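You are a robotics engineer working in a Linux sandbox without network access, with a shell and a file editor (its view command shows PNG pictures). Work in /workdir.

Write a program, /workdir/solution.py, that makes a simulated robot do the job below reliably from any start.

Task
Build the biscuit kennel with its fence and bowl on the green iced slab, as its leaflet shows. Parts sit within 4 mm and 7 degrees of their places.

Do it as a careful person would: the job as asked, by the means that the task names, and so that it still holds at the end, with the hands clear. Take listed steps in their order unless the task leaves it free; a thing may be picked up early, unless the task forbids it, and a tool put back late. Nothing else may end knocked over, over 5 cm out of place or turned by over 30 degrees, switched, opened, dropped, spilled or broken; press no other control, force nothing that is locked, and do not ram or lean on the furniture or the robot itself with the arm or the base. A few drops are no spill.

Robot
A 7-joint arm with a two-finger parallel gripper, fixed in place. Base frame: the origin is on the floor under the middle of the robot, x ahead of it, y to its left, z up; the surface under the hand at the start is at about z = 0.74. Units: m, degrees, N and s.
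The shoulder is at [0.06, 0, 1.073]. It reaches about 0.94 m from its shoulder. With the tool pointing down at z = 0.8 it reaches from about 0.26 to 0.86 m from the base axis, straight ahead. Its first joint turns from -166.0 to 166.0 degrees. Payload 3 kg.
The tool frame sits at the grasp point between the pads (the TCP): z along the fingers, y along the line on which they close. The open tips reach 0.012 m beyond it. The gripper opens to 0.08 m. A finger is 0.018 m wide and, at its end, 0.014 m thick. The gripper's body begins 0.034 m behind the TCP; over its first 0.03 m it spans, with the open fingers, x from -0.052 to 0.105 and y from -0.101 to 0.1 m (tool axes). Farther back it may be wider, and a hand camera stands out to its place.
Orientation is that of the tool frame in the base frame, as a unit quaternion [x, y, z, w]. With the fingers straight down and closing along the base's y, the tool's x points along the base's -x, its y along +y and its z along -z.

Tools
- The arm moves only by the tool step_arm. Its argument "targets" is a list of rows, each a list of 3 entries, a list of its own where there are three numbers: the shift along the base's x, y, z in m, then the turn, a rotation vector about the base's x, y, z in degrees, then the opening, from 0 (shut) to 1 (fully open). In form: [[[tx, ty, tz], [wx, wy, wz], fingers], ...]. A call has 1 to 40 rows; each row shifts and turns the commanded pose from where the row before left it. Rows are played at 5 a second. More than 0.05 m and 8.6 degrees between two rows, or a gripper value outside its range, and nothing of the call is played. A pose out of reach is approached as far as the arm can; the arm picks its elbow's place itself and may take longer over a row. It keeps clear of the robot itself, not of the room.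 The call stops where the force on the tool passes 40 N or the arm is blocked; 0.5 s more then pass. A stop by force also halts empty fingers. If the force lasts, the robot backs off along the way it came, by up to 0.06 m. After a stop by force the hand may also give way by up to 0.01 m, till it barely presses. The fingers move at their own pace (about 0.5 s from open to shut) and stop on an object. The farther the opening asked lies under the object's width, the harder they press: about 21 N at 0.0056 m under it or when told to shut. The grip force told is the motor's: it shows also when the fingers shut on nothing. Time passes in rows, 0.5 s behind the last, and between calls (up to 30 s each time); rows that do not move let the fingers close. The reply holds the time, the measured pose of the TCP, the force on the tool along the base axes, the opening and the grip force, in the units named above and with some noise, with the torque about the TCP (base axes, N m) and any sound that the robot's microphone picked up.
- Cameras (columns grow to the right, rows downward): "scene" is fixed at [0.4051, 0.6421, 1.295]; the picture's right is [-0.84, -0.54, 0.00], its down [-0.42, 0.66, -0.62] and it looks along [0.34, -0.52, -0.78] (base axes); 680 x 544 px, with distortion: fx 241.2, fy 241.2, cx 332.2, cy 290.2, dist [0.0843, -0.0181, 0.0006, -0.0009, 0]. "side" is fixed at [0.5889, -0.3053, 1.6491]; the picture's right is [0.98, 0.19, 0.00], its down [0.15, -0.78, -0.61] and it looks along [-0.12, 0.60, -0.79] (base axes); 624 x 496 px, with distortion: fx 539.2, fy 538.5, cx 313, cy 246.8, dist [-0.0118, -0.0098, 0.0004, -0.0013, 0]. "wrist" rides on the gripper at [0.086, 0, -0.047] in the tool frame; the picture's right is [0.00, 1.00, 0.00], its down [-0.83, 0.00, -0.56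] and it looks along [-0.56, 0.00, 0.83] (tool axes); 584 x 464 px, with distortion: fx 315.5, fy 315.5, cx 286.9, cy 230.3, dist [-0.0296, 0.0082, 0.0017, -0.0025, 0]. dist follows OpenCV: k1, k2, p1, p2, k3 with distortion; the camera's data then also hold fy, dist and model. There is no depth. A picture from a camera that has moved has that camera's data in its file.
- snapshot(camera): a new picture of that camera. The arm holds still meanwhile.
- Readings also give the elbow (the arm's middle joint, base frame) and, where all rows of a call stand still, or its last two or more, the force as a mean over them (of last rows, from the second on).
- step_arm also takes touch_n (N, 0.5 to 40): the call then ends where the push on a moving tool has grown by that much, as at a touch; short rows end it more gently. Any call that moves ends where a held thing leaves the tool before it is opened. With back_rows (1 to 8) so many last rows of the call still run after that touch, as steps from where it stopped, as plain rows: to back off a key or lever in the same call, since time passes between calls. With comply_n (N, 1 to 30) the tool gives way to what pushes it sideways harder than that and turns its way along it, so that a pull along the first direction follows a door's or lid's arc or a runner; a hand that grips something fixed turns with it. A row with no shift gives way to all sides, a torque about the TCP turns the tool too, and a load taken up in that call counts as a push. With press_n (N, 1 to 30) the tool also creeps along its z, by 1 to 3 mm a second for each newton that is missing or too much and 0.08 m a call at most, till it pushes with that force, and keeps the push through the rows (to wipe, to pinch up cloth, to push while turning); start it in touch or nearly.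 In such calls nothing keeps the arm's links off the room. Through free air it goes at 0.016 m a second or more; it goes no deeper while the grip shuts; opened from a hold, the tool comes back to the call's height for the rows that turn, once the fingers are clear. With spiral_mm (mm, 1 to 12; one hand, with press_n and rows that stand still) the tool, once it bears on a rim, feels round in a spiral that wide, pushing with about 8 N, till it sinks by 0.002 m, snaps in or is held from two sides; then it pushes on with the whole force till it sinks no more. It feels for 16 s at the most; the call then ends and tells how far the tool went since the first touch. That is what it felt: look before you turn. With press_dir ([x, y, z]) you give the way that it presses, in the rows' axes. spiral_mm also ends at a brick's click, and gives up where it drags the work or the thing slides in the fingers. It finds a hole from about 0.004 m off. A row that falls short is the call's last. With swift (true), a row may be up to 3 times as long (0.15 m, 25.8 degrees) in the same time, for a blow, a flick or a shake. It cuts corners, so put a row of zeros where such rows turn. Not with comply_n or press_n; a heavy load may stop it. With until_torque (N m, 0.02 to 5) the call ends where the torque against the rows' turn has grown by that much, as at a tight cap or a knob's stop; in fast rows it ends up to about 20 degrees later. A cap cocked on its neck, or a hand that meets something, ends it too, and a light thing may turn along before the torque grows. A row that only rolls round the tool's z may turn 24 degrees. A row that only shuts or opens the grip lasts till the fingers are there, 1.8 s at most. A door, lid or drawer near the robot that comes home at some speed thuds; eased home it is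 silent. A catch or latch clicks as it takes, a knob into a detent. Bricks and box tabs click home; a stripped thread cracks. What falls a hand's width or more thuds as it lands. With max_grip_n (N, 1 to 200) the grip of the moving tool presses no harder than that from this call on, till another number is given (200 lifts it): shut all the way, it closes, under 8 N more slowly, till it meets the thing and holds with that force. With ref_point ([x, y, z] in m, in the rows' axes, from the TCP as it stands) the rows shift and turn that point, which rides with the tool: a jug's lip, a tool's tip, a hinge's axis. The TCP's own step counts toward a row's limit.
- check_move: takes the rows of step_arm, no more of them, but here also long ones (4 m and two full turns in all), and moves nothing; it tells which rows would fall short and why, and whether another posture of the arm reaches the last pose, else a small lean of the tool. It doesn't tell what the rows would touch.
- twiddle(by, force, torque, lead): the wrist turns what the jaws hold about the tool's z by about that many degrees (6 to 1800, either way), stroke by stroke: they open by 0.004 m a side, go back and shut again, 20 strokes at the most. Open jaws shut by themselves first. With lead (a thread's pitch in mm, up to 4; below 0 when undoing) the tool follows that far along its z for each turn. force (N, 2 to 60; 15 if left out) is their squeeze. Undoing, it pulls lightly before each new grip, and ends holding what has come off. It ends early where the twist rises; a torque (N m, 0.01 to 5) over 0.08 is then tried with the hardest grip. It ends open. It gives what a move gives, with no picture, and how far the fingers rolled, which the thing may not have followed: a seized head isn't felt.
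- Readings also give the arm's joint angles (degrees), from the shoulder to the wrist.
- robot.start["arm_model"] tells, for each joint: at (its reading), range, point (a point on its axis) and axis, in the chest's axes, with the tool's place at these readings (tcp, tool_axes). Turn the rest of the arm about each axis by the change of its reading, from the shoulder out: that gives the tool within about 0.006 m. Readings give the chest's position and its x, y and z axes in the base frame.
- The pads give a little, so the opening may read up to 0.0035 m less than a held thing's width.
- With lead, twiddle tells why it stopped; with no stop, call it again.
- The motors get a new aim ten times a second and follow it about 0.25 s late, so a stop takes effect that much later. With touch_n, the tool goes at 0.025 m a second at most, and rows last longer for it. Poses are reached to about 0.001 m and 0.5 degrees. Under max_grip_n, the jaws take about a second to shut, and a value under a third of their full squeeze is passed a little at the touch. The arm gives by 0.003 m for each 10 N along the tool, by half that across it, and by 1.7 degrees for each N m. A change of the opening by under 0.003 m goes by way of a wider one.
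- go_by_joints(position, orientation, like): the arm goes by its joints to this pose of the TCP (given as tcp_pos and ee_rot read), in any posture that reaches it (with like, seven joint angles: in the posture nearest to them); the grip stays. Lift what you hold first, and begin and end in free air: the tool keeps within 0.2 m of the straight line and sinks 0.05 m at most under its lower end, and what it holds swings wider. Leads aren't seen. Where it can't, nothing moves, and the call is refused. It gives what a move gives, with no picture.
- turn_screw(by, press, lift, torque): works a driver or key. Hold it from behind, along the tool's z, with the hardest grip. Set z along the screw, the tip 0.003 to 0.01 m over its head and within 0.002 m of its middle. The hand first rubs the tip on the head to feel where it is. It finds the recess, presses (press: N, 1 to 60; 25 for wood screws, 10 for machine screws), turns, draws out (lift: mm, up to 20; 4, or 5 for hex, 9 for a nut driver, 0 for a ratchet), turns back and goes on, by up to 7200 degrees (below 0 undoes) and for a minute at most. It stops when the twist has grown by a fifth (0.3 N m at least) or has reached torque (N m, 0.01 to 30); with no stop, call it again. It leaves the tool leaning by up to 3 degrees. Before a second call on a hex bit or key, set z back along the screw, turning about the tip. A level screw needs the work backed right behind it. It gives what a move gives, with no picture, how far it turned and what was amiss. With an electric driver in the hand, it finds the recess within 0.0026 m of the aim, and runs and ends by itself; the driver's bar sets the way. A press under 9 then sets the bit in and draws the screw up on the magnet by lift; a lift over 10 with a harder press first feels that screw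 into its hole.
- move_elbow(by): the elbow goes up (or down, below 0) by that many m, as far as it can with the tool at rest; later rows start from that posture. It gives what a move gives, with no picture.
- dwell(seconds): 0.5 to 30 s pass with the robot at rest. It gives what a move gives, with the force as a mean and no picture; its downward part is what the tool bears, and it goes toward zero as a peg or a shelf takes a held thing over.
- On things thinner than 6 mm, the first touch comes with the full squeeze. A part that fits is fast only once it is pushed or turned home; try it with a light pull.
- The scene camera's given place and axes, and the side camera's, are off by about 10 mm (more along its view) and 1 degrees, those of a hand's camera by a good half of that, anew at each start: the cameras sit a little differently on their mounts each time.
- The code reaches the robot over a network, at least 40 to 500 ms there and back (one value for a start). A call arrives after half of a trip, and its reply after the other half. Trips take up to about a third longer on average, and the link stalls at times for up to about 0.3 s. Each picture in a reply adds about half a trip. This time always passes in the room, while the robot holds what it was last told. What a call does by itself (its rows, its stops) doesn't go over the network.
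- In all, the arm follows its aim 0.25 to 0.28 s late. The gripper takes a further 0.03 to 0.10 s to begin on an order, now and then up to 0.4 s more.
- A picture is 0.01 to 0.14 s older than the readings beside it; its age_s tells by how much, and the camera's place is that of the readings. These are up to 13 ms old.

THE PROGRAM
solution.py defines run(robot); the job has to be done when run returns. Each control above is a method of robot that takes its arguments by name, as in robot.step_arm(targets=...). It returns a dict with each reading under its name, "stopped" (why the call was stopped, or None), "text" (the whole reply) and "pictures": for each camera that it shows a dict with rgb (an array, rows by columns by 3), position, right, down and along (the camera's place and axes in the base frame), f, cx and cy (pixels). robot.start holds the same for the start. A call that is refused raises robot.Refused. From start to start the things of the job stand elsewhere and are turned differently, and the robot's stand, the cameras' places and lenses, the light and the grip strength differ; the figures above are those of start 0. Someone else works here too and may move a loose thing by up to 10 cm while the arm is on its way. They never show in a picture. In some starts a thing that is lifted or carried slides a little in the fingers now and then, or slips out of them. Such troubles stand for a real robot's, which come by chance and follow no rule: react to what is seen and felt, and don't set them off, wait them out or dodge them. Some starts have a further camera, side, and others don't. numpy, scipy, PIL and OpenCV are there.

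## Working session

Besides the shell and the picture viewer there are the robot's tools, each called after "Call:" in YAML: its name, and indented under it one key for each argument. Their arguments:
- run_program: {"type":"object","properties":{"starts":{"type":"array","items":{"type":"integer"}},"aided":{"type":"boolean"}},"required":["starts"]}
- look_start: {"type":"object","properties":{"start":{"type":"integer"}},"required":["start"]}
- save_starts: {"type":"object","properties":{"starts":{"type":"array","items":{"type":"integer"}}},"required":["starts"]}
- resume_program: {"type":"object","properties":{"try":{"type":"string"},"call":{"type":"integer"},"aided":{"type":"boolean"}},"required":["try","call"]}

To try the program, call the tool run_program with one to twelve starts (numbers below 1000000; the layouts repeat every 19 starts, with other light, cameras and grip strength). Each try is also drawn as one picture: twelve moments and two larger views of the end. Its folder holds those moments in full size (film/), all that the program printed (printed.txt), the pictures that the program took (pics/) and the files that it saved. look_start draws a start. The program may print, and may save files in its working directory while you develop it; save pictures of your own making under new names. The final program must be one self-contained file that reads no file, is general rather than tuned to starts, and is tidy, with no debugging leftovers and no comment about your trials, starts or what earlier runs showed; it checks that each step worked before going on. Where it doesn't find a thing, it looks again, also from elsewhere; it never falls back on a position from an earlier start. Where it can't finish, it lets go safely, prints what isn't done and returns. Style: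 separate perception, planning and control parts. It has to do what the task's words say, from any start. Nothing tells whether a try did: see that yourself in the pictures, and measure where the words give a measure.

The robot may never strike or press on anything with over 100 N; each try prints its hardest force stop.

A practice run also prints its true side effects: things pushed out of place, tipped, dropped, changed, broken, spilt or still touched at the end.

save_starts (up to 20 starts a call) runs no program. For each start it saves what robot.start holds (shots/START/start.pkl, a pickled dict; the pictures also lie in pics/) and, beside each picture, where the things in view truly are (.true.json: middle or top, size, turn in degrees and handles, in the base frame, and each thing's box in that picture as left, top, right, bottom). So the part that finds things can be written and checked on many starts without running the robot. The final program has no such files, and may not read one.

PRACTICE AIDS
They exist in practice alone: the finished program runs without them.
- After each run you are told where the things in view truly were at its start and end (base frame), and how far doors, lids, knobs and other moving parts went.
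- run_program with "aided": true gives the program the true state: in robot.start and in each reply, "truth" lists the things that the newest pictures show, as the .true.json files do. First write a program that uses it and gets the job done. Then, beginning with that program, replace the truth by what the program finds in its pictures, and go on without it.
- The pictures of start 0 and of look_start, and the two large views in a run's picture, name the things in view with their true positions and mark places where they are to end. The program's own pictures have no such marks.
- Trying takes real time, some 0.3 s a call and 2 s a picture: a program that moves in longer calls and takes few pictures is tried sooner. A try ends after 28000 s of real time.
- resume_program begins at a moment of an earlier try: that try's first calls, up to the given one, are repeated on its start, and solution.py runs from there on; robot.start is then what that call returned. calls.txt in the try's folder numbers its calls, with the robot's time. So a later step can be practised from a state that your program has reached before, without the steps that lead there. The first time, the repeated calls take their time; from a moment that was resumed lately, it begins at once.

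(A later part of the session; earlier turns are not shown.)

```bash
cd /workdir; cat dev/src/20_perception.py
```

```text
# ======================================================================================================================
# Perception
# ======================================================================================================================

# Colours after white balance: hue, saturation and brightness, each as (none, full, full, none).
COLOURS = {
    'lawn': ((62, 74, 120, 130), (0.28, 0.4, 2, 3), (0.04, 0.08, 2, 3)),
    'mint': ((116, 126, 175, 190), (0.2, 0.35, 2, 3), (0.04, 0.08, 2, 3)),
    'biscuit': ((2, 9, 28, 34), (0.6, 0.7, 2, 3), (0.06, 0.12, 2, 3)),
    'cocoa': ((-15, -3, 23, 29), (0.3, 0.42, 2, 3), (0.03, 0.07, 0.5, 0.62)),
    'red': ((-30, -18, 6, 12), (0.45, 0.6, 2, 3), (0.15, 0.25, 2, 3)),
    'pink': ((-50, -38, -3, 5), (0.08, 0.16, 0.62, 0.72), (0.18, 0.28, 2, 3)),
    'carob': ((-99, -98, 400, 401), (-2, -1, 2, 3), (-2, -1, 0.17, 0.27)),
    'white': ((-99, -98, 400, 401), (-2, -1, 0.24, 0.36), (0.16, 0.28, 2, 3)),
}
PART_COLOURS = 'mint', 'biscuit', 'cocoa', 'red', 'pink', 'carob'
FOUND = 0.3         # the quality from which a thing counts as seen
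ICING_GAP = {'mint': 6, 'red': 7, 'biscuit': 3, 'cocoa': 4}       # width of the white stripes in a colour, in mm


def sample(image, pixels):
    flat = pixels.reshape(-1, 2).astype(np.float32)
    rows = np.pad(flat, ((0, -len(flat) % 256 + 256), (0, 0))).reshape(-1, 256, 2)
    values = cv2.remap(image, rows, None, cv2.INTER_LINEAR)
    return values.reshape(-1, *image.shape[2:])[:len(flat)].reshape(*pixels.shape[:-1], *image.shape[2:])


class View:
    """A picture without its distortion.  `given` is the camera's pose as the robot tells it, in the base frame."""

    def __init__(self, picture, opening=0.0, white=(1, 1, 1)):
        self.lens = np.array([[picture['f'], 0, picture['cx']], [0, picture.get('fy', picture['f']), picture['cy']],
                              [0, 0, 1]], float)
        self.size = picture['rgb'].shape[1::-1]
        source, _ = cv2.initUndistortRectifyMap(self.lens, np.array(picture.get('dist', np.zeros(5)), float), None,
                                                self.lens, self.size, cv2.CV_32FC2)
        self.valid = ((source > 2) & (source < np.subtract(self.size, 3))).all(axis=2).astype(np.uint8)
        rgb = cv2.remap(picture['rgb'].astype(np.float32) / 255, source, None, cv2.INTER_CUBIC,
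                        borderMode=cv2.BORDER_REPLICATE)
        self.rgb = cv2.GaussianBlur(rgb.clip(0, 1), (0, 0), 0.7) / np.float32(white)
        self.given = frame(np.array([picture['right'], picture['down'], picture['along']]).T,
                           np.array(picture['position']) * 1000)
        self.opening, self.shades = opening, {}
        self.camera = self.tool = None              # in the board frame, once that is known

    def project(self, points):
        """Pixels of points that are given in the camera's frame."""
        return points[..., :2] / np.maximum(points[..., 2:], 1) * np.diag(self.lens)[:2] + self.lens[:2, 2]

    def shows(self, pixels):
        return sample(self.valid, pixels) > 0

    def shade(self, colour, distance=None):
        """How much each pixel is of a colour; with a distance, the stripes of icing seen from there are filled in."""
        gap = int(ICING_GAP.get(colour, 0) * self.lens[0, 0] / distance / 2 + 0.7) if distance else 0
        if (colour, gap) not in self.shades:
            if gap:
                disc = cv2.getStructuringElement(cv2.MORPH_ELLIPSE, (2 * gap + 1,) * 2)
                shade = cv2.morphologyEx(self.shade(colour), cv2.MORPH_CLOSE, disc)
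            else:
                hue, saturation, value = cv2.split(cv2.cvtColor(self.rgb, cv2.COLOR_RGB2HSV))
                channels = (hue + 90) % 360 - 90, saturation, value
                shade = 255 * np.min([np.minimum(ramp(c, a, b), ramp(c, e, d))
                                      for c, (a, b, d, e) in zip(channels, COLOURS[colour])], axis=0)
            self.shades[colour, gap] = shade.astype(np.uint8)
        return self.shades[colour, gap]

    def hides(self, points, things):
        return hidden(self.camera[:3, 3], points, things + fingers(self.tool, self.opening))


def hidden(eye, points, things):
    """Which of the points lie behind the things, seen from the eye."""
    behind = np.zeros(len(points), bool)
    for thing in things:
        local = inverse(thing.pose)
        start = apply(local, eye)
        rays = apply(local, points) - start
        span = np.linalg.norm(rays, axis=1)
        rays /= span[:, None]
        for solid in thing.kind.solids:
            middle = solid.middle - start
            near = np.flatnonzero(~behind & (middle @ middle - (rays @ middle) ** 2 < solid.radius ** 2))
            if len(near):
                slope = rays[near] @ solid.planes[:, :3].T + 1e-9
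                cross = -(solid.planes[:, :3] @ start + solid.planes[:, 3] + 0.1) / slope
                enter = np.where(slope < 0, cross, 0).max(axis=1)
                leave = np.where(slope > 0, cross, np.inf).min(axis=1)
                behind[near] = np.minimum(leave, span[near] - 1.5) > enter
    return behind


@dataclass
class Edges:
    """Points on a thing's outline in one view, and where the picture has an edge for each."""
    points: np.ndarray              # in the thing's frame
    normals: np.ndarray             # outward, in the picture
    pixels: np.ndarray
    weights: np.ndarray             # zero where there is none


def outline(view, kind, pose):
    """Points along the outline of a thing at a pose in the camera's frame, with their normals and their solids."""
    covered, found = {}, []
    for number, solid in enumerate(kind.solids):
        corners = apply(pose, solid.corners)
        if corners[:, 2].min() < 10:
            continue
        pixels = view.project(corners)
        start = cv2.convexHull(pixels.astype(np.float32), returnPoints=False)[:, 0]
        end = np.roll(start, -1)
        mask = covered.setdefault(solid.group, np.zeros_like(view.valid))
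        cv2.fillConvexPoly(mask, np.round(pixels[start] * 16).astype(np.int32), 1, shift=4)
        sides = pixels[end] - pixels[start]
        spans = np.linalg.norm(sides, axis=1)
        marks = np.r_[0, np.cumsum(spans)]
        along = np.arange(1.25, marks[-1], 2.5)
        side = np.searchsorted(marks, along) - 1
        share = (along - marks[side]) / spans[side]
        near, far = share * corners[start[side], 2], (1 - share) * corners[end[side], 2]
        share = (near / (near + far))[:, None]
        points = solid.corners[start[side]] * (1 - share) + solid.corners[end[side]] * share
        found.append(np.c_[points, sides[side, ::-1] * (1, -1) / spans[side, None], np.full(len(side), number)])
    found = np.vstack(found + [np.zeros((0, 6))])
    points, normals, numbers = found[:, :3], found[:, 3:5], found[:, 5].astype(int)
    pixels = view.project(apply(pose, points))
    keep = view.shows(pixels + 3 * normals) & view.shows(pixels - 3 * normals)
    groups = np.array([solid.group for solid in kind.solids])[numbers]
    for group, mask in covered.items():
        keep &= (groups != group) | (sample(mask, pixels + 2 * normals) == 0)
    return points[keep], normals[keep], numbers[keep]


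def find_edges(view, thing, pose, reach, others):
    """For each visible point of the outline, the best edge within `reach` mm that has the right colour inside it."""
    kind = thing.kind
    points, normals, numbers = outline(view, kind, pose)
    visible = ~view.hides(apply(view.camera @ pose, points), others + [Thing(kind, view.camera @ pose)])
    points, normals, numbers = points[visible], normals[visible], numbers[visible]
    distance = length(apply(pose, kind.middle))
    steps = int(2 * max(reach * view.lens[0, 0] / distance, 2))
    offsets = np.arange(-steps - 8, steps + 9) / 2
    pixels = view.project(apply(pose, points))
    lines = pixels[:, None] + offsets[:, None] * normals[:, None]
    aside = normals[:, None, ::-1] * (1, -1)
    left, right = sample(view.rgb, lines + aside), sample(view.rgb, lines - aside)
    profile = (left + right) / 2
    brightness = 0.25 + profile[:, 1:-1].max(axis=2)
    rise = np.linalg.norm(profile[:, 2:] - profile[:, :-2], axis=2)
    slant = np.linalg.norm(left - right, axis=2)[:, 1:-1] / 2
    shade = np.zeros(lines.shape[:2], np.float32)
    colours = np.array([solid.colour for solid in kind.solids])[numbers]
    for colour in set(colours):
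        shade[colours == colour] = sample(view.shade(colour, distance), lines[colours == colour]) / 255
    if kind.colour != 'lawn':
        shade[colours == 'white'] *= 1 - sample(view.shade(kind.colour, distance), lines[colours == 'white']) / 255
    at = np.arange(8, len(offsets) - 8)
    inside = np.mean([shade[:, at - k] for k in (3, 5, 7)], axis=0)
    outside = np.mean([shade[:, at + k] for k in (3, 5, 7)], axis=0)
    before, peak, after = rise[:, at - 2], rise[:, at - 1], rise[:, at]
    strength = ramp(peak / brightness[:, at - 1], 0.015, 0.1) + peak
    score = (strength * inside * (1 - (0.65 if reach <= 2 else 0.95) * outside) * ramp(slant[:, at - 1] / (peak + 1e-6), 0.8, 0.4)
             * (peak >= before) * (peak > after))
    rows, best = np.arange(len(points)), (score * (1 - 0.4 * (offsets[at] / (steps / 2)) ** 2)).argmax(axis=1)
    before, peak, after = before[rows, best], peak[rows, best], after[rows, best]
    shift = offsets[at][best] + (0.25 * (before - after) / np.minimum(before - 2 * peak + after, -1e-6)).clip(-0.5, 0.5)
    return Edges(points, normals, pixels + shift[:, None] * normals, ramp(score[rows, best], 0.05, 0.6))


def misfit(view, edges, pose):
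    return ((view.project(apply(pose, edges.points)) - edges.pixels) * edges.normals).sum(axis=1)


def adjust(thing, views, seen_at, spread, reaches, others):
    """The numbers x, each within about its spread of zero, for which the poses seen_at(view, x) match the pictures."""
    x, prior = np.zeros(len(spread)), np.diag(1 / np.square(spread, dtype=float))
    for reach in reaches:
        found = [find_edges(view, thing, seen_at(view, x), reach, others) for view in views]
        weights = np.concatenate([edges.weights for edges in found])
        scale = np.concatenate([np.full(len(edges.weights), max(0.6, 0.3 * reach * view.lens[0, 0] / length(
            apply(seen_at(view, x), thing.kind.middle)))) for view, edges in zip(views, found)])

        def errors(values):
            return np.concatenate([misfit(view, edges, seen_at(view, values)) for view, edges in zip(views, found)])

        start, error = x, errors(x)
        slopes = np.array([errors(x + step) - error for step in np.eye(len(x)) * 0.01]).T / 0.01
        for _ in range(6):
            trust = weights / (1 + ((error + slopes @ (x - start)) / scale) ** 2) ** 2 / (1.5 * scale) ** 2
            weighted = slopes.T * trust
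            x = start - np.linalg.solve(weighted @ slopes + prior, weighted @ error + prior @ start)
    return x


def judge(thing, views, others):
    """How well the pictures show the thing at its pose: by its colour, and by edges along its outline."""
    coloured, edged = [], []
    core = apply(thing.pose, thing.kind.core)
    for view in views:
        pose = inverse(view.camera) @ thing.pose
        distance = length(apply(pose, thing.kind.middle))
        pixels = view.project(apply(pose, thing.kind.core))
        pixels = pixels[view.shows(pixels) & ~view.hides(core, others)]
        coloured.append(sample(view.shade(thing.kind.colour, distance), pixels) / 255)
        edges = find_edges(view, thing, pose, 2, others)
        limit = max(1.2, 0.6 * view.lens[0, 0] / distance)
        edged.append((edges.weights > 0.1) & (abs(misfit(view, edges, pose)) < limit))
    coloured, edged = np.concatenate(coloured), np.concatenate(edged)
    return float(coloured.sum() / (len(coloured) + 3) * edged.sum() / (len(edged) + 3))


def level(kind, pose):
    """A round thing has no turn about its axis: give it the one in which its y axis lies level."""
    if not kind.round or abs(pose[2, 2]) > 0.9999:
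        return pose
    across = unit(np.cross((0, 0, 1), pose[:3, 2]))
    return frame(np.c_[np.cross(across, pose[:3, 2]), across, pose[:3, 2]], pose[:3, 3])


def refine(thing, views, others, spread=(5, 5, 3, 3, 3, 5), reaches=(6, 4, 2, 1.5), pivot=None):
    """The thing at the pose near its own that fits the views best.  The spread is given in the pivot's axes."""
    pivot = move(*thing.middle) if pivot is None else pivot
    rest = inverse(pivot) @ thing.pose
    x = adjust(thing, views, lambda view, x: inverse(view.camera) @ pivot @ twist(x) @ rest, spread, reaches, others)
    better = Thing(thing.kind, level(thing.kind, pivot @ twist(x) @ rest))
    better.quality = judge(better, views, others)
    return better


class Votes:
    """For each cell of the space over the table, what the views say about its colour."""
    CELL, LOW, SHAPE = 3.0, np.array([-444.0, -228.0, TABLE]), (310, 146, 52)

    def __init__(self, views):
        self.counts = np.zeros((self.SHAPE[2], self.SHAPE[1], self.SHAPE[0], 8), np.uint8)
        for view in views:
            shades = [view.shade(colour, view.camera[2, 3] * 1.15) > 127 for colour in PART_COLOURS]
            valid = view.valid.copy()
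            for finger in fingers(inverse(view.camera) @ view.tool, view.opening):
                for solid in finger.kind.solids:
                    pixels = view.project(apply(finger.pose, solid.corners))
                    cv2.fillConvexPoly(valid, cv2.convexHull(pixels.astype(np.int32)), 0)
            labels = np.dstack(shades + [np.any(shades, axis=0), valid > 0]) * valid[..., None]
            grid = view.lens @ (inverse(view.camera) @ move(*self.LOW))[:3] * (self.CELL, self.CELL, self.CELL, 1)
            for z in range(self.SHAPE[2]):
                plane = np.c_[grid[:, :2], grid[:, 2] * z + grid[:, 3]]
                self.counts[z] += cv2.warpPerspective(labels, plane, self.SHAPE[:2],
                                                      flags=cv2.INTER_NEAREST | cv2.WARP_INVERSE_MAP)

    def filled(self, colour):
        """The share of the views that see the colour in a cell.  One that sees another part there counts little."""
        own, parts, seen = (self.counts[..., n].astype(np.float32) for n in (PART_COLOURS.index(colour), 6, 7))
        return own / (own + 0.3 * (parts - own) + (seen - parts) + 0.3)

    def guesses(self, kind, count, lifts=(0, 7)):
        """The likeliest poses of things of a kind that rest on the ground or so much over it."""
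        filled = np.pad(self.filled(kind.colour), 32)
        strides = np.array(filled.strides[::-1]) // filled.itemsize
        filled = filled.ravel()
        flat = self.LOW[:2] + self.CELL * lattice((0, 0), np.subtract(self.SHAPE[:2], 1), 1)
        found = []
        for rest, lift in itertools.product(kind.rests, lifts):
            floor = apply(rest, kind.corners - kind.middle)[:, 2].min()
            places = np.c_[flat, ground(*flat.T) + lift - floor]
            cells = (np.round((places - self.LOW) / self.CELL).astype(int) + 32) @ strides
            span = 1 if kind.round and rest is UPRIGHT else 360 if rest is not UPRIGHT else 180
            for heading in np.arange(0, span, min(30, 400 / kind.radius)):
                turned = turn(z=heading) @ rest
                core, halo = (np.round(apply(turned, points - kind.middle) / self.CELL).astype(int) @ strides
                              for points in (kind.core, kind.halo))
                likely = np.arange(len(cells))
                for some_core in (core[:2], core[:8], core[:24]):
                    likely = likely[filled[cells[likely, None] + some_core].mean(axis=1) > 0.3]
                scores = (filled[cells[likely, None] + core].mean(axis=1)
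                          - filled[cells[likely, None] + halo].mean(axis=1))
                found += [(score, places[cell], turned) for score, cell in zip(scores, likely) if score > 0.15]
        found.sort(key=lambda guess: -guess[0])
        chosen = []
        for score, place, turned in found:
            if len(chosen) < count and all(length(place - other.middle) > 0.4 * kind.radius + 6 for other in chosen):
                chosen.append(Thing(kind, move(*place) @ turned @ move(*-kind.middle), score))
        return chosen


def overlap(one, other):
    """Whether two things take up the same room."""
    inside = other.kind.distance(apply(inverse(other.pose) @ one.pose, one.kind.core)) < 1
    return inside.mean() > 0.15 or length(one.middle - other.middle) < 8


def views_of(thing, views, count=5):
    """The nearest views that have the thing in the picture."""
    ahead = [(apply(inverse(view.camera), thing.middle), view) for view in views]
    ahead = [(length(point), view) for point, view in ahead if view.shows(view.project(point[None]))[0]]
    return [view for _, view in sorted(ahead, key=lambda entry: entry[0])[:count]]


def recognise(views, wanted, known, lifts=(0, 7)):
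    """Searches the views for things of the wanted kinds, one for each entry, besides the known things."""
    votes, around = Votes(views), [BOARD, SLAB] + known
    candidates = []
    for kind in dict.fromkeys(wanted):
        alike = sum(other.colour == kind.colour for other in wanted + [thing.kind for thing in known])
        for guess in votes.guesses(kind, alike + 3, lifts):
            if views_of(guess, views) and not any(overlap(guess, thing) for thing in known):
                candidates.append(refine(guess, views_of(guess, views), around))
    found, wanted = [], list(wanted)
    for thing in sorted(candidates, key=lambda candidate: -candidate.quality):
        if thing.kind in wanted and thing.quality > 0.15 and not any(overlap(thing, other) for other in known + found):
            thing = refine(thing, views_of(thing, views) or views, around + found, reaches=(3, 1.5))
            if thing.quality > FOUND:
                found.append(thing)
                wanted.remove(thing.kind)
    return found


def spot_slab(view, height):
    """The rough pose of the board in the base frame, if the view shows the slab lying at about that height."""
    cell, low, size = 3.0, np.array([-200.0, -1000.0, height]), (450, 667)
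    plane = view.lens @ (inverse(view.given) @ move(*low))[:3, [0, 1, 3]] * (cell, cell, 1)
    green = cv2.warpPerspective(view.shade('lawn') * view.valid, plane, size, flags=cv2.WARP_INVERSE_MAP) > 127
    green &= lattice((0, 0), np.subtract(size, 1), 1).reshape(*size, 2).transpose(1, 0, 2) @ plane[2, :2] > -plane[2, 2]
    best = None
    for contour in cv2.findContours(green.astype(np.uint8), cv2.RETR_EXTERNAL, cv2.CHAIN_APPROX_SIMPLE)[0]:
        middle, sides, heading = cv2.minAreaRect(contour)
        off = abs(np.log((np.sort(sides)[::-1] + 1) * cell / LAWN_SIZE)).max()
        off += max(0.0, 0.75 - cv2.contourArea(contour) / (np.prod(sides) + 1))
        if off < 0.3 and (best is None or off < best[0]):
            best = off, low + (*np.multiply(middle, cell), 0), heading + 90 * (sides[1] > sides[0])
    if best is None:
        return None
    _, place, heading = best
    heading += 180 * (abs(wrap(heading + 90 - bearing(place))) > 90)        # the leaflet stands on the far side
    return move(*place) @ turn(z=heading) @ move(-LAWN_MIDDLE[0], -LAWN_MIDDLE[1], -LAWN)


class Eye:
    """The wrist camera, with what has been learnt about its mount and its colours."""

    def __init__(self, robot, arm):
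        self.robot, self.arm = robot, arm
        self.mounts, self.mount_error, self.white = [], np.eye(4), np.ones(3)

    def look(self):
        view = View(self.robot.snapshot(camera='wrist')['pictures']['wrist'], self.arm.opening, self.white)
        self.mounts.append(inverse(self.arm.reading) @ view.given)
        return self.locate(view)

    def locate(self, view):
        mount = np.median(self.mounts, axis=0)
        given = inverse(self.arm.reach.board) @ view.given
        view.camera, view.tool = given @ self.mount_error, given @ inverse(frame(mount[:3, :3], mount[:3, 3]))
        return view

    def balance(self, views):
        """Takes the bare board around the slab for white."""
        flat = lattice((-200, -90), (170, 150), 6)
        board = np.c_[flat, np.zeros(len(flat))][ground(*flat.T) == 0]
        pixels = [view.project(apply(inverse(view.camera), board)) for view in views]
        rgb = np.vstack([sample(view.rgb, p[view.shows(p)]) for view, p in zip(views, pixels)])
        top = rgb.max(axis=1)
        tint = np.median(rgb[(rgb.min(axis=1) > 0.65 * top) & (top > 0.4) & (top < 0.97)], axis=0)
        self.white = self.white * tint / tint.mean()
        for view in views:
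            view.rgb, view.shades = view.rgb / np.float32(tint / tint.mean()), {}

    def calibrate(self, views):
        """Finds the board's pose and the camera's mount from views of the slab.  Tells how well they then fit."""
        for kind, reaches in ((Kind('lawn', SLAB.kind.solids[:1]), (30, 15, 8, 4)), (SLAB.kind, (5, 3, 2, 1.5, 1.5))):
            x = adjust(Thing(kind, np.eye(4)), views, lambda view, x: inverse(view.camera @ twist(x[6:])) @ twist(x[:6]),
                       (20, 20, 20, 0.01, 0.01, 5, 8, 8, 10, 1, 1, 1), reaches, [])
            self.arm.reach.board = self.arm.reach.board @ twist(x[:6])
            self.mount_error = self.mount_error @ twist(x[6:])
            for view in views:
                self.locate(view)
        return judge(SLAB, views, [])
```

```bash
cd /workdir; cat dev/src/30_planning.py dev/src/40_control.py dev/src/50_job.py
```

```text
# ======================================================================================================================
# Planning
# ======================================================================================================================

CAMERA = np.array([86.0, 0.0, -47.0])       # in the tool frame
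# The hand as boxes in the tool frame that reach back to the arm: x from, x to, half width, front end.
HAND = np.array([(-23, 23, 101, -34), (-33, 33, 102, -60), (-53, 0, 18, -44), (70, 109, 17, -45), (0, 80, 20, -56),
                 (-55, 55, 55, -95), (-80, 80, 80, -150)], float)
# A finger in the same way: half width along x, thickness, front end.
FINGERS = np.array([(9, 14, 12), (10, 21, -7), (11, 28, -15)], float)
# The room: the leaflet leans back behind the board, and a tall cupboard stands past the end with the racks.
ROOM = np.vstack([apply(move(y=186) @ turn(x=-30), lattice((-215, 0, 0), (220, 0, 310), 8)),
                  lattice((-437, -260, 0), (-437, 330, 450), 10)])
CARRY_HEIGHT = 62.0                         # things are carried no lower, so that they clear a post wherever it stands


def pointing(place, heading, lean=0.0):
    """A tool pose.  The camera looks toward the heading, and a lean above zero raises it."""
    return move(*place) @ turn(z=heading) @ turn(y=lean) @ DOWN


def split_turn(tool):
    """The heading of a tool pose, and the rotation vector that leans it from there."""
    axis = np.cross((0, 0, -1), tool[:3, 2])
    lean = unit(axis) * angle_between((0, 0, -1), tool[:3, 2])
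    return bearing(-(turn(*-lean) @ tool)[:3, 0]), lean


class Reach:
    """What the arm can reach with its elbow up.  `board` is the board's pose in the base frame."""

    def __init__(self, start):
        model = start['arm_model']
        points, axes = np.array(model['point']) * 1000, np.array(model['axis'])
        self.base_shoulder = np.array(start['chest position']) * 1000 + points[1] @ np.array(start['chest axes'])
        self.upper, self.fore = length(points[3] - points[1]), length(points[5] - points[3])
        self.crank = angle_between(points[5] - points[3], axes[4])
        hand = np.array(model['tcp']) * 1000 - points[5]
        self.ahead, self.aside = hand @ axes[6], length(np.cross(hand, axes[6]))
        self.roll_range = model['range'][6]
        self.board = np.eye(4)

    @property
    def shoulder(self):
        return apply(inverse(self.board), self.base_shoulder)

    def posture(self, tool):
        """The stretch that is left in mm, and the bend and the roll of the wrist."""
        along = tool[:3, 2]
        hub = tool[:3, 3] - self.ahead * along - self.shoulder
        outward = unit(hub - (hub @ along) * along)
        wrist = hub - self.aside * outward
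        span = length(wrist)
        cosine = (self.fore ** 2 + span ** 2 - self.upper ** 2) / (2 * self.fore * span)
        dip = np.arccos(min(cosine, 1)) + np.radians(self.crank) - np.arcsin(wrist[2] / span)
        forearm = np.r_[unit(wrist[:2]) * np.cos(dip), -np.sin(dip)]
        bend = bearing((forearm @ along, forearm @ outward))
        middle = np.mean(self.roll_range)
        roll = middle + wrap(bearing((-outward @ tool[:3, 0], outward @ tool[:3, 1])) - middle)
        return self.upper + self.fore - span, bend, roll

    def strain(self, tool):
        """A cost that grows toward the limits of the arm, and is infinite past them."""
        spare, bend, roll = self.posture(tool)
        margins = np.array([(spare - 5) / 5, (bend - 7) / 3, (160 - bend) / 6,
                            (roll - self.roll_range[0] - 8) / 8, (self.roll_range[1] - 8 - roll) / 8])
        return np.inf if margins.min() < 0 else 1.5 * float(np.exp(-margins).sum())

    def drawn_in(self, tool, spare=8):
        """The pose, moved toward the robot as far as it takes to reach it."""
        inward = unit((self.shoulder - tool[:3, 3]) * (1, 1, 0))
        while self.posture(tool)[0] < spare:
            tool = move(*inward) @ tool
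        return tool


class Obstacles:
    """The room, the board, the slab and the given things, as points."""

    def __init__(self, things):
        self.things = [BOARD, SLAB] + things
        flat = lattice((-430, -205), (480, 190), 5)
        clouds = [apply(thing.pose, thing.kind.cloud) for thing in self.things]
        clouds[:2] = [cloud[cloud[:, 2] > ground(*cloud[:, :2].T) + 1] for cloud in clouds[:2]]
        self.points = np.vstack([ROOM, np.c_[flat, ground(*flat.T)]] + clouds)

    def near(self, pose, low, high):
        """The points inside a box of the pose's frame, in that frame."""
        local = apply(inverse(pose), self.points)
        return local[((local > low) & (local < high)).all(axis=1)]

    def gaps(self, tool, opening):
        """The room left around the fingers and around the rest of the hand, in mm."""
        x, y, z = self.near(tool, (-110, -130, -260), (140, 130, 40)).T[:, :, None]
        half, thick, tip = FINGERS.T
        around_fingers = abs(x) - half, abs(abs(y) - (opening + thick) / 2) - thick / 2, z - tip
        back, front, wide, end = HAND.T
        around_hand = np.maximum(back - x, x - front), abs(y) - wide, z - end
        return [float(np.sqrt(sum(np.maximum(d, 0) ** 2 for d in outside).min(initial=900)))
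                for outside in (around_fingers, around_hand)]

    def gap(self, thing):
        """The room left around a thing, in mm."""
        points = self.near(thing.pose, thing.kind.low - 30, thing.kind.high + 30)
        return float(thing.kind.distance(points).min(initial=30))

    def crowding(self, tool, opening):
        """A cost that grows as the hand comes close to something, and is infinite where it is too close."""
        at_fingers, at_hand = self.gaps(tool, opening)
        if at_fingers < 1.2 or at_hand < 4:
            return np.inf
        return float(2 * np.exp(-(at_fingers - 1.2) / 2) + 3 * np.exp(-(at_hand - 4) / 4))


@cache
def holds(kind):
    """Ways to hold a kind of part, as tool poses in its frame with their costs, the cheapest first."""
    leans = 0, 8, -8, 16, -16, 24, -24, 32, -32, 39, -39, 45
    if kind in (CLOSED_GABLE, DOORWAY_GABLE):
        ways = [(abs(a) / 20 + abs(x) / 20 + (z > 81), pointing((x, 0, z), 0, a))
                for a in leans[:11] for x, z in ((0, 81), (0, 88), (12, 81), (-12, 81), (24, 73), (-24, 73))]
    elif kind is WALL:
        ways = [(abs(a) / 20 + abs(x) / 12, pointing((x, 0, 52), 0, a)) for a in leans[:7] for x in (0, -18, 18)]
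    elif kind is ROOF:
        def height(a):
            return 8 + 9.5 * np.cos(np.radians(a)) + 9 * abs(np.sin(np.radians(a)))
        ways = [(abs(a) / 20 + back / 2, turn(z=heading) @ pointing((back, 0, height(a)), 0, a) @ move(z=-2.5))
                for a in leans for heading in range(0, 180, 15) for back in ((0, 4) if a > 30 else (0,))]
    elif kind is STICK:
        ways = [(abs(a) / 20 + up / 10, ON_SIDE.T @ pointing((0, 0, up), 0, a)) for a in leans[:9] for up in (6, 8.5)]
    elif kind is BOWL:
        ways = [(abs(a) / 20 + z / 6, pointing((0, 0, z), 0, a) @ move(z=-2.5))
                for a in leans + (55, 65) for z in (17.5, 20, 22)]
    elif kind is POST:
        ways = [(abs(a) / 25 + z / 20, pointing((0, 0, z), 0, a) @ move(z=-2.5 - back))
                for a in leans + (52, 60, 68, 76) for z, back in ((27, 0), (33, 0), (28, 5))]
    else:
        ways = [(abs(a) / 20 + up / 6, pointing((0, 0, up), 0, a)) for a in leans[:9] for up in (3, 6.5, 9.5)]
    return sorted(ways, key=lambda way: way[0])


def equals(kind, pose):
    """The poses that are as good as this one, with their costs.  A gable may also lean a little in its clips."""
    poses = [pose @ flip for flip in [UPRIGHT] + kind.flips]
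    if kind.round:
        poses = [one @ turn(z=spin) for one in poses for spin in range(0, 360, 15)]
    tilts = (0, 1.5, -1.5, 3, -3, 4.5, -4.5, 6, -6, 7, -7, 8, -8) if kind in (CLOSED_GABLE, DOORWAY_GABLE) else (0,)
    return [(0.5 * abs(tilt), one @ turn(x=tilt)) for tilt in tilts for one in poses]


@dataclass
class Transfer:
    """How to take a thing and where to put it."""
    cost: float
    thing: Thing
    hold: np.ndarray                # the tool in the part's frame
    pick: np.ndarray                # the tool in the frame of the thing as it stands
    opening: float
    place: np.ndarray               # the part in the board frame


class Planner:
    def __init__(self, reach):
        self.reach = reach

    def cheapest(self, kind, poses, hold, obstacles, opening, heights):
        """Of these poses of a part, the one at which the hand holds it with the least trouble."""
        ranked = []
        for cost, pose in poses:
            tool = pose @ hold
            slant = angle_between(tool[:3, 2], (0, 0, -1))
            if slant < 80 and abs(tool[2, 1]) < 0.75:
                cost += (slant / 40) ** 2 + abs(self.reach.posture(tool)[2] + 20) / 400
                ranked.append((cost + max(self.reach.strain(move(z=z) @ tool) for z in heights), pose))
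        best = np.inf, None
        for cost, pose in sorted(ranked, key=lambda entry: entry[0]):
            if cost >= best[0]:
                break
            tool = pose @ hold
            cost += obstacles.crowding(tool, opening(tool))
            if cost < best[0]:
                eye = apply(tool, CAMERA + (0, 0, -40))
                cost += 3 * hidden(eye, apply(pose, kind.core[:12]), obstacles.things[:-1]).mean()
                best = min(best, (cost, pose), key=lambda entry: entry[0])
        return best

    def transfer(self, thing, places, others):
        """The best way to bring a thing to one of the places, or None."""
        kind, best = thing.kind, None
        around = Obstacles(others + [thing])
        stands = [(cost, pose) for cost, pose in equals(kind, thing.pose)]
        goals = [(Obstacles(others + [Thing(kind, place)]), equals(kind, place)) for place in places]

        def opening(tool):
            off_centre = apply(inverse(thing.pose), tool[:3, 3])[1] if kind.colour == 'biscuit' else 0
            return kind.width + 14 + 2 * abs(off_centre)

        for cost, hold in holds(kind):
            if best and cost >= best.cost:
                break
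            taking, stand = self.cheapest(kind, stands, hold, around, opening, (0, 20))
            for obstacles, poses in goals:
                if cost + taking < (best.cost if best else np.inf):
                    putting, place = self.cheapest(kind, poses, hold, obstacles, lambda _: kind.width + 9,
                                                   (0, kind.entry))
                    if cost + taking + putting < (best.cost if best else np.inf):
                        best = Transfer(cost + taking + putting, thing, hold, inverse(thing.pose) @ stand @ hold,
                                        opening(stand @ hold), place)
        return best

    def viewpoint(self, target, heading, lean, height, obstacles):
        """A safe tool pose near that height whose camera sees the target clear of the fingers."""
        tool = pointing((0, 0, height), heading, lean)
        camera, sight = apply(tool, CAMERA), tool[:3, :3] @ (-0.45, 0, 1)
        tool = move(*(target - camera - sight * (target[2] - camera[2]) / sight[2])) @ tool
        for _ in range(60):
            tool = self.reach.drawn_in(tool, 15)
            if min(obstacles.gaps(tool, 80)) > 18:
                break
            tool = move(*unit((-tool[0, 3], -100 - tool[1, 3], 300)) * 5) @ tool
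        return tool

    def lookouts(self, tool, opening, obstacles):
        """Two poses behind a grasp from which to see the part: a far one to the side and a near one in line."""
        near = self.reach.drawn_in(tool @ move(z=-45), 4)
        for aside, back in ((50, 100), (-50, 100), (25, 100), (-25, 100), (0, 100)):
            far = self.reach.drawn_in(tool @ move(y=aside, z=-back), 4)
            if all(min(obstacles.gaps(pose, opening)) > 8 for pose in self.line(far, near)[:-1]):
                return far, near
        return self.reach.drawn_in(move(z=60) @ near, 4), near

    def parking(self, thing, others):
        """Free places on the board, well within reach, where a thing can be set down to be taken anew."""
        kind, obstacles = thing.kind, Obstacles(others)
        obstacles.points = obstacles.points[obstacles.points[:, 2] > 1]
        spots = lattice((-330, -110), (330, 110), 22)
        places = []
        for x, y in sorted(spots.tolist(), key=lambda spot: length(spot - thing.pose[:2, 3])):
            if len(places) < 2 and self.reach.posture(pointing((x, y, 20), 90))[0] > 15:
                stand = move(x, y, -apply(kind.rests[0], kind.corners)[:, 2].min()) @ kind.rests[0]
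                turns = [move(x, y) @ turn(z=a) @ move(-x, -y) @ stand for a in range(0, 180, 180 if kind.round else 30)]
                free = [pose for pose in turns if obstacles.gap(Thing(kind, pose)) > 14]
                if len(free) == len(turns) and all(length(stand[:3, 3] - other[0][:3, 3]) > 80 for other in places):
                    places.append(free)
        return [pose for free in places for pose in free]

    def line(self, start, end, step=30.0):
        """Poses from one to another, one to a row, that set off and arrive gently.  The wrist rolls the way it can."""
        (heading, lean), (end_heading, end_lean) = split_turn(start), split_turn(end)
        swing = wrap(bearing(end[:3, 3] - self.reach.shoulder) - bearing(start[:3, 3] - self.reach.shoulder))
        roll = self.reach.posture(end)[2] - self.reach.posture(start)[2]
        spin = swing - roll + wrap(end_heading - heading - swing + roll)
        shift, tilt = end[:3, 3] - start[:3, 3], end_lean - lean
        rows = max(length(shift) / step, (abs(spin) + length(tilt)) / 8)
        count = int(np.ceil(max(1.5 * rows, np.sqrt(length(shift) * 15 / step), 1)))
        shares = np.arange(1, count + 1) / count
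        return [move(*start[:3, 3] + s * shift) @ turn(*lean + s * tilt) @ turn(z=heading + s * spin) @ DOWN
                for s in 3 * shares ** 2 - 2 * shares ** 3]

    def route(self, start, end, obstacles, opening, held=None, step=30.0):
        """Up, across and down, no higher than it has to be.  The pose of a held thing is given in the tool frame."""
        def clear(tool):
            if held:
                thing = Thing(held.kind, tool @ held.pose)
                if apply(thing.pose, held.kind.corners)[:, 2].min() < CARRY_HEIGHT or obstacles.gap(thing) < 12:
                    return False
            return tool[2, 3] > CARRY_HEIGHT + 15 and min(obstacles.gaps(tool, opening)) > 12

        for height in np.arange(min(start[2, 3], end[2, 3]), 480, 12):
            top = [self.reach.drawn_in(move(z=max(height - tool[2, 3], 0)) @ tool, 4) for tool in (start, end)]
            across = [self.reach.drawn_in(tool, 3) for tool in self.line(*top, step)]
            if all(clear(tool) for tool in [top[0]] + across):
                return self.line(start, top[0], step) + across + self.line(top[1], end, step)
        raise Trouble('there is no clear way for the hand')


# ======================================================================================================================
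# Control
# ======================================================================================================================

class Arm:
    """Moves the tool through poses in the board frame, and keeps track of the pose that the robot was last told."""

    def __init__(self, robot, reach):
        self.robot, self.reach = robot, reach
        self.read(robot.start)
        self.told, self.grip = self.reading, self.opening

    def read(self, reply):
        self.reading = frame(Rotation.from_quat(reply['ee_rot']).as_matrix(), np.array(reply['tcp_pos']) * 1000)
        self.opening = reply['opening'] * 1000
        self.force = np.array(reply['wrist_force']) @ self.reach.board[:3, :3]

    @property
    def pose(self):
        return inverse(self.reach.board) @ self.reading

    @property
    def aim(self):
        return inverse(self.reach.board) @ self.told

    def play(self, poses, touch=None):
        """Goes through the poses, one to a row.  With a touch force the poses lie on a line: tells if it touched."""
        for first in range(0, len(poses), 40):
            start, rows = self.told, []
            for pose in poses[first:first + 40]:
                row = difference(self.told, self.reach.board @ pose).round(1)
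                rows.append([(row[:3] / 1000).round(4).tolist(), row[3:].tolist(), float(np.clip(self.grip / 80, 0, 1))])
                self.told = frame(turn(*row[3:])[:3, :3] @ self.told[:3, :3], self.told[:3, 3] + row[:3])
            try:
                reply = self.robot.step_arm(targets=rows, **({'touch_n': touch} if touch else {}))
            except self.robot.Refused as refusal:
                self.told = start
                raise Trouble(f'a move was refused ({refusal})') from None
            self.read(reply)
            stop = reply['stopped'] or ''
            if touch and 'as was asked' in stop:
                way = unit(self.told[:3, 3] - start[:3, 3])
                self.told = move(*way * (way @ (self.reading - self.told)[:3, 3])) @ self.told
                return True
            error = difference(self.told, self.reading)
            if stop or length(error[:3]) > 12 or length(error[3:]) > 6:
                self.told = self.reading
                raise Trouble(stop or 'the arm fell short')
        return False

    def creep(self, end, step, touch=None):
        """Goes straight to a pose at an even pace."""
        start, change = self.aim, difference(self.aim, end)
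        count = int(np.ceil(max(length(change[:3]) / step, length(change[3:]) / 4, 1)))
        return self.play([frame(turn(*change[3:] * n / count)[:3, :3] @ start[:3, :3],
                                start[:3, 3] + change[:3] * n / count) for n in range(1, count + 1)], touch)

    def settle(self, pose):
        """Goes to a pose nearby, in free air, and takes out the error that the readings show there."""
        for _ in range(4):
            self.creep(pose, 3)
            error = difference(self.told, self.reading)
            self.told = frame(turn(*error[3:] / 2)[:3, :3] @ self.told[:3, :3], self.told[:3, 3] + error[:3] / 2)
            if length(error[:3]) < 0.7 and length(error[3:]) < 0.5:
                break

    def set_fingers(self, opening):
        self.grip = opening
        self.play([self.aim] * 2)


# ======================================================================================================================
# The job
# ======================================================================================================================

SURFACE = 740.0                     # rough height of the table in the base frame
# Looks, each as the point looked at, the heading and the lean of the tool, and its height.
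SLAB_LOOKS = [((0, 50, LAWN), 135, 20, 150), ((-10, 55, LAWN), 180, -12, 165), ((20, 55, LAWN), 180, 18, 150),
              ((10, 45, LAWN), 90, -18, 170), ((20, 45, LAWN), 45, 0, 150), ((10, 55, LAWN), 0, 18, 150)]
TABLE_LOOKS = [((330, 50, 0), 15, 5, 160), ((300, -100, 0), 60, 5, 160), ((170, -130, 0), 0, 5, 160),
               ((90, -130, 0), 90, 12, 150), ((-60, -130, 0), 45, 8, 150), ((-110, -130, 0), 150, 5, 150),
               ((-290, -130, 0), 100, 10, 150), ((-290, -70, 0), 180, 0, 170), ((-260, 70, 0), 180, 0, 180),
               ((-220, 50, 0), 70, -5, 190)]


class Builder:
    def __init__(self, robot):
        self.robot, self.reach = robot, Reach(robot.start)
        self.arm, self.planner = Arm(robot, self.reach), Planner(self.reach)
        self.eye = Eye(robot, self.arm)
        self.seats, self.loose = leaflet(), []
        self.held = None            # the thing in the fingers, with its pose in the tool frame

    def things(self, without=None):
        return [thing for thing in [seat.thing for seat in self.seats] + self.loose if thing and thing is not without]

    def scenery(self, without=None):
        return [BOARD, SLAB] + self.things(without)

    def missing(self):
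        """The kinds of the parts whose whereabouts are not known, one entry for each."""
        kinds = [seat.kind for seat in self.seats]
        for thing in self.things() + [self.held] * bool(self.held):
            kinds.remove(thing.kind)
        return kinds

    def travel(self, tool):
        opening = max(self.arm.opening, self.arm.grip)
        self.arm.play(self.planner.route(self.arm.aim, tool, Obstacles(self.things()), opening, self.held,
                                         22 if self.held else 36))

    # ---- Looking around

    def look_at(self, target, heading, lean, height):
        self.travel(self.planner.viewpoint(np.array(target), heading, lean, height, Obstacles(self.things())))
        return self.eye.look()

    def find_slab(self):
        """Sets the board frame roughly, from the first pictures or else from a sweep over the table."""
        lawn = SURFACE - TABLE + LAWN
        for picture in self.robot.start['pictures'].values():
            if (board := spot_slab(View(picture), lawn)) is not None:
                self.reach.board = board
                return
        for swing in (0, 35, 70, -35, -70):
            place = apply(turn(z=swing + bearing(self.robot.start['tcp_pos'])), (520, 0, SURFACE + 330))
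            self.arm.play(self.planner.line(self.arm.aim, pointing(place, bearing(place))))
            for view in (self.eye.look(), View(self.robot.snapshot(camera='scene')['pictures']['scene'])):
                if (board := spot_slab(view, lawn)) is not None:
                    self.reach.board = board
                    return
        raise Trouble('the green slab is nowhere to be seen')

    def calibrate(self):
        """Measures the slab's place and the camera's mount, and returns the views that it took for that."""
        self.find_slab()
        for extra in (0, 30, 60):
            view = self.look_at((*LAWN_MIDDLE, LAWN), 90, 0, 260 + extra)
            if (board := spot_slab(view, self.reach.board[2, 3] + LAWN)) is not None:
                self.reach.board = board
            views = [self.look_at(target, heading, lean, height + extra) for target, heading, lean, height in SLAB_LOOKS]
            self.eye.balance(views)
            if self.eye.calibrate(views) > 0.5:
                return views
        raise Trouble('the slab could not be measured')

    def survey(self, views=(), swing=0):
        """Looks over the whole table, and finds all the parts that are not in their seats."""
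        views = list(views) + [self.look_at(target, heading + swing, lean, height)
                               for target, heading, lean, height in TABLE_LOOKS]
        self.loose = []
        self.loose = recognise(views, self.missing(), self.things())
```

```bash
cd /workdir; cat dev/lib.py dev/dbg.py dev/collect.py
```

```text
import glob,pickle,time,sys
for f in sorted(glob.glob('/workdir/dev/src/[0-9]*.py')): exec(compile(open(f).read(),f,'exec'))
np.set_printoptions(suppress=True,precision=2,linewidth=200)
MG=frame(np.array([[0,-.8269,-.5624],[1,0,0],[0,-.5624,.8269]]),(85.8,0,-47.6))
def old(f,opening=80,white=(1.03,1,.95)):
    he=np.load('/workdir/dev/he0.npy'); F=move(529.2,319.7,749.1)@turn(z=-45)
    d=pickle.load(open(f,'rb')); v=View(d['pictures']['wrist'],d.get('opening',opening/1000)*1000,white)
    v.camera=inverse(F)@v.given@twist(he); v.tool=inverse(F)@v.given@inverse(MG); return v
def V0(n): return old(f'/workdir/runs/002_start0/{n}.pkl' if n[0]=='v' else f'/workdir/runs/003_start0/{n}.pkl' if n[0]=='w' else f'/workdir/runs/007_start0/{n}.pkl')
def bgr(v,s=1): return cv2.resize((v.rgb[:,:,::-1].clip(0,1)*255).astype(np.uint8),None,fx=s,fy=s,interpolation=cv2.INTER_CUBIC)
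def sheet(ims,nc,out='/workdir/dev/a.png'):
    ims=list(ims); h=max(i.shape[0] for i in ims); w=max(i.shape[1] for i in ims)
    ims=[np.pad(i,((0,h-i.shape[0]),(0,w-i.shape[1]),(0,0))) for i in ims]
    while len(ims)%nc: ims.append(np.zeros_like(ims[0]))
    cv2.imwrite(out,np.vstack([np.hstack(ims[i:i+nc]) for i in range(0,len(ims),nc)]))
PAL=dict(white=(110,110,110),lawn=(0,120,0),cocoa=(120,40,40),biscuit=(0,140,255),carob=(255,0,0),pink=(255,150,255),red=(0,0,255),mint=(255,255,0))
def classes(v):
    im=np.zeros(v.rgb.shape,np.uint8)
    for c,col in PAL.items(): im[v.shade(c,v.camera[2,3]*1.15 if v.camera is not None else 300)>127]=col
    im[(v.shade('cocoa')>127)&(v.shade('biscuit')>127)&(v.shade('carob')<128)]=(0,70,130)
    return im
def overlay(v,things,others=(),s=3,crop=True,reach=2):
    im=bgr(v,s); P=[]
    for t in things:
        pose=inverse(v.camera)@t.pose; e=find_edges(v,t,pose,reach,[o for o in others if o is not t]); m=misfit(v,e,pose); p=v.project(apply(pose,e.points)); P.append(p)
        for q,w,r in zip(p,e.weights,m):
            cv2.circle(im,tuple(np.round(((q+.5)*s-.5)*16).astype(int)),int(16*max(1,s/2.5)),(0,255,255) if w>.1 and abs(r)<1.2 else (255,0,255) if w>.1 else (255,80,0),-1,cv2.LINE_AA,4)
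    P=np.vstack(P) if P else np.zeros((0,2))
    if crop and len(P):
        a=np.maximum(P.min(0)-15,0).astype(int)*s; b=(P.max(0)+15).astype(int)*s; im=im[a[1]:b[1],a[0]:b[0]]
    return im[::-1,::-1]
def show(t): 
    z=t.pose[:3,2]; return f"{t.kind.name:13s} at {t.pose[:3,3].round(1)} yaw {bearing(t.pose[:3,0]):.1f} z {z.round(3)} q {t.quality:.2f}"
import json
ORG={}
def board_of(s):
    s%=19
    if s not in ORG:
        for c in ('scene','wrist'):
            g=[t for t in json.load(open(f'/workdir/shots/{s}/pics/000_{c}.true.json'))['things'] if t['name'].startswith('closed')]
            if g: break
        o=np.array(g[0]['centre'][:2])*1000-turn(z=-45)[:2,:2]@[-270,115]; o0=np.array([529.2,319.7]); o=o0+np.round((o-o0)/35.355)*35.355
        ORG[s]=move(o[0],o[1],749.1)@turn(z=-45)
    return ORG[s]
NAMES={'closed':CLOSED_GABLE,'doorway':DOORWAY_GABLE,'wall':WALL,'roof':ROOF,'stick':STICK,'bowl':BOWL,'post':POST,'rail':RAIL}
def from_truth(truth,F):
    out=[]
    for t in truth:
        k=[v for n,v in NAMES.items() if n in t['name']]
        if not k: continue
        k=k[0]; p=apply(inverse(F),np.array(t['centre'])*1000); y=t['yaw']+45
        R=turn(z=y-90)@ON_SIDE if k is STICK else turn(z=y)
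        th=Thing(k,move(*p)@R@move(*-k.middle)); th.tilt=t['tilt']; out.append(th)
    return out
def layout(s):
    th={}
    for f in glob.glob(f'/workdir/shots/{s}/pics/*.true.json'):
        for t in json.load(open(f))['things']: th[(t['name'],tuple(t['centre']))]=t
    return from_truth(th.values(),board_of(s))
def start_of(s): return pickle.load(open(f'/workdir/shots/{s}/start.pkl','rb'))
KINDS={k.name:k for k in NAMES.values()}
def records(run):
    out=[]
    with open(f'/workdir/runs/{run}/rec.pkl','rb') as f:
        while True:
            try: out.append(pickle.load(f))
            except EOFError: return out
def shots_of(rec): return [e for e in rec if e['call']=='snapshot' and 'wrist' in e['reply']['pictures']]
def view_of(e,cal=None):
    cal=cal or e
    v=View(e['reply']['pictures']['wrist'],e['opening'],cal['white']); g=inverse(cal['board'])@v.given
    v.camera=g@cal['mount_error']; v.tool=g@inverse(MG); v.e=e; return v
class Stub: pass
def eye_for(board,s=0):
    arm=Stub(); arm.reach=Reach(start_of(s%19)); arm.reach.board=board; arm.opening=80
    eye=Eye(None,arm); eye.mounts=[MG]; return eye
S8=[21,23,26,27,28,29,30,31,33,35,36,37]


# ---------------------------------------------------------------------------------------------------- dev only
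import pickle, sys, time, traceback
np.set_printoptions(suppress=True, precision=1, linewidth=200)
class Recorder:
    def __init__(s, robot):
        s.r, s.start, s.Refused, s.n, s.b = robot, robot.start, robot.Refused, 0, None
        s.f = open('rec.pkl', 'wb'); s.truth = robot.start.get('truth'); s.clock = 0; s.stops = ''; s.last = robot.start
        pickle.dump(dict(call='start', reply=robot.start), s.f)
    def __getattr__(s, name):
        def call(**k):
            r = getattr(s.r, name)(**k); s.n += 1
            tag = [f.name for f in traceback.extract_stack()[:-1]]; tag = tag[tag.index('run') + 1:] if 'run' in tag else tag
            e = dict(call=name, args=k, reply=r, tag=tag, n=s.n)
            if s.b:
                e.update(board=s.b.reach.board, mount_error=s.b.eye.mount_error, white=s.b.eye.white, opening=s.b.arm.opening, told=s.b.arm.told,
                         things=[(t.kind.name, t.pose, any(q.thing is t for q in s.b.seats)) for t in s.b.things()], held=s.b.held and (s.b.held.kind.name, s.b.held.pose))
            pickle.dump(e, s.f); s.f.flush()
            if 'truth' in r and r.get('pictures'): s.truth = r['truth']
            if 'clock' in r:
                s.clock = r['clock']; s.last = r
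                st = [l for l in r['text'].split('\n') if l.startswith('stops so far')]
                if st and st[0] != s.stops: s.stops = st[0]; print(f'  !! call {s.n} t={s.clock:.0f} {tag} {st[0]} | {r["stopped"]}')
            return r
        return call
def show(t):
    return f"{t.kind.name} {t.pose[:3,3]} yaw {bearing(t.pose[:3,0]):.1f} tilt {angle_between(t.pose[:3,2],(0,0,1)):.1f} q {t.quality:.2f}"
def run(robot):
    r = Recorder(robot); b = r.b = Builder(r); t0 = time.process_time()
    cal = b.eye.calibrate
    def c2(v):
        q = cal(v); print('cal', round(q, 2), b.reach.board[:3, 3], round(bearing(b.reach.board[:3, 0]), 2), difference(np.eye(4), b.eye.mount_error), (b.eye.white*100).round()); return q
    b.eye.calibrate = c2
    v = b.calibrate(); [b.look_at(*a) for a in TABLE_LOOKS]
    print('missing', [k.name for k in b.missing()], 'q', [round(t.quality, 2) for t in b.loose], 'clock', r.clock, 'cpu', round(time.process_time() - t0))
```

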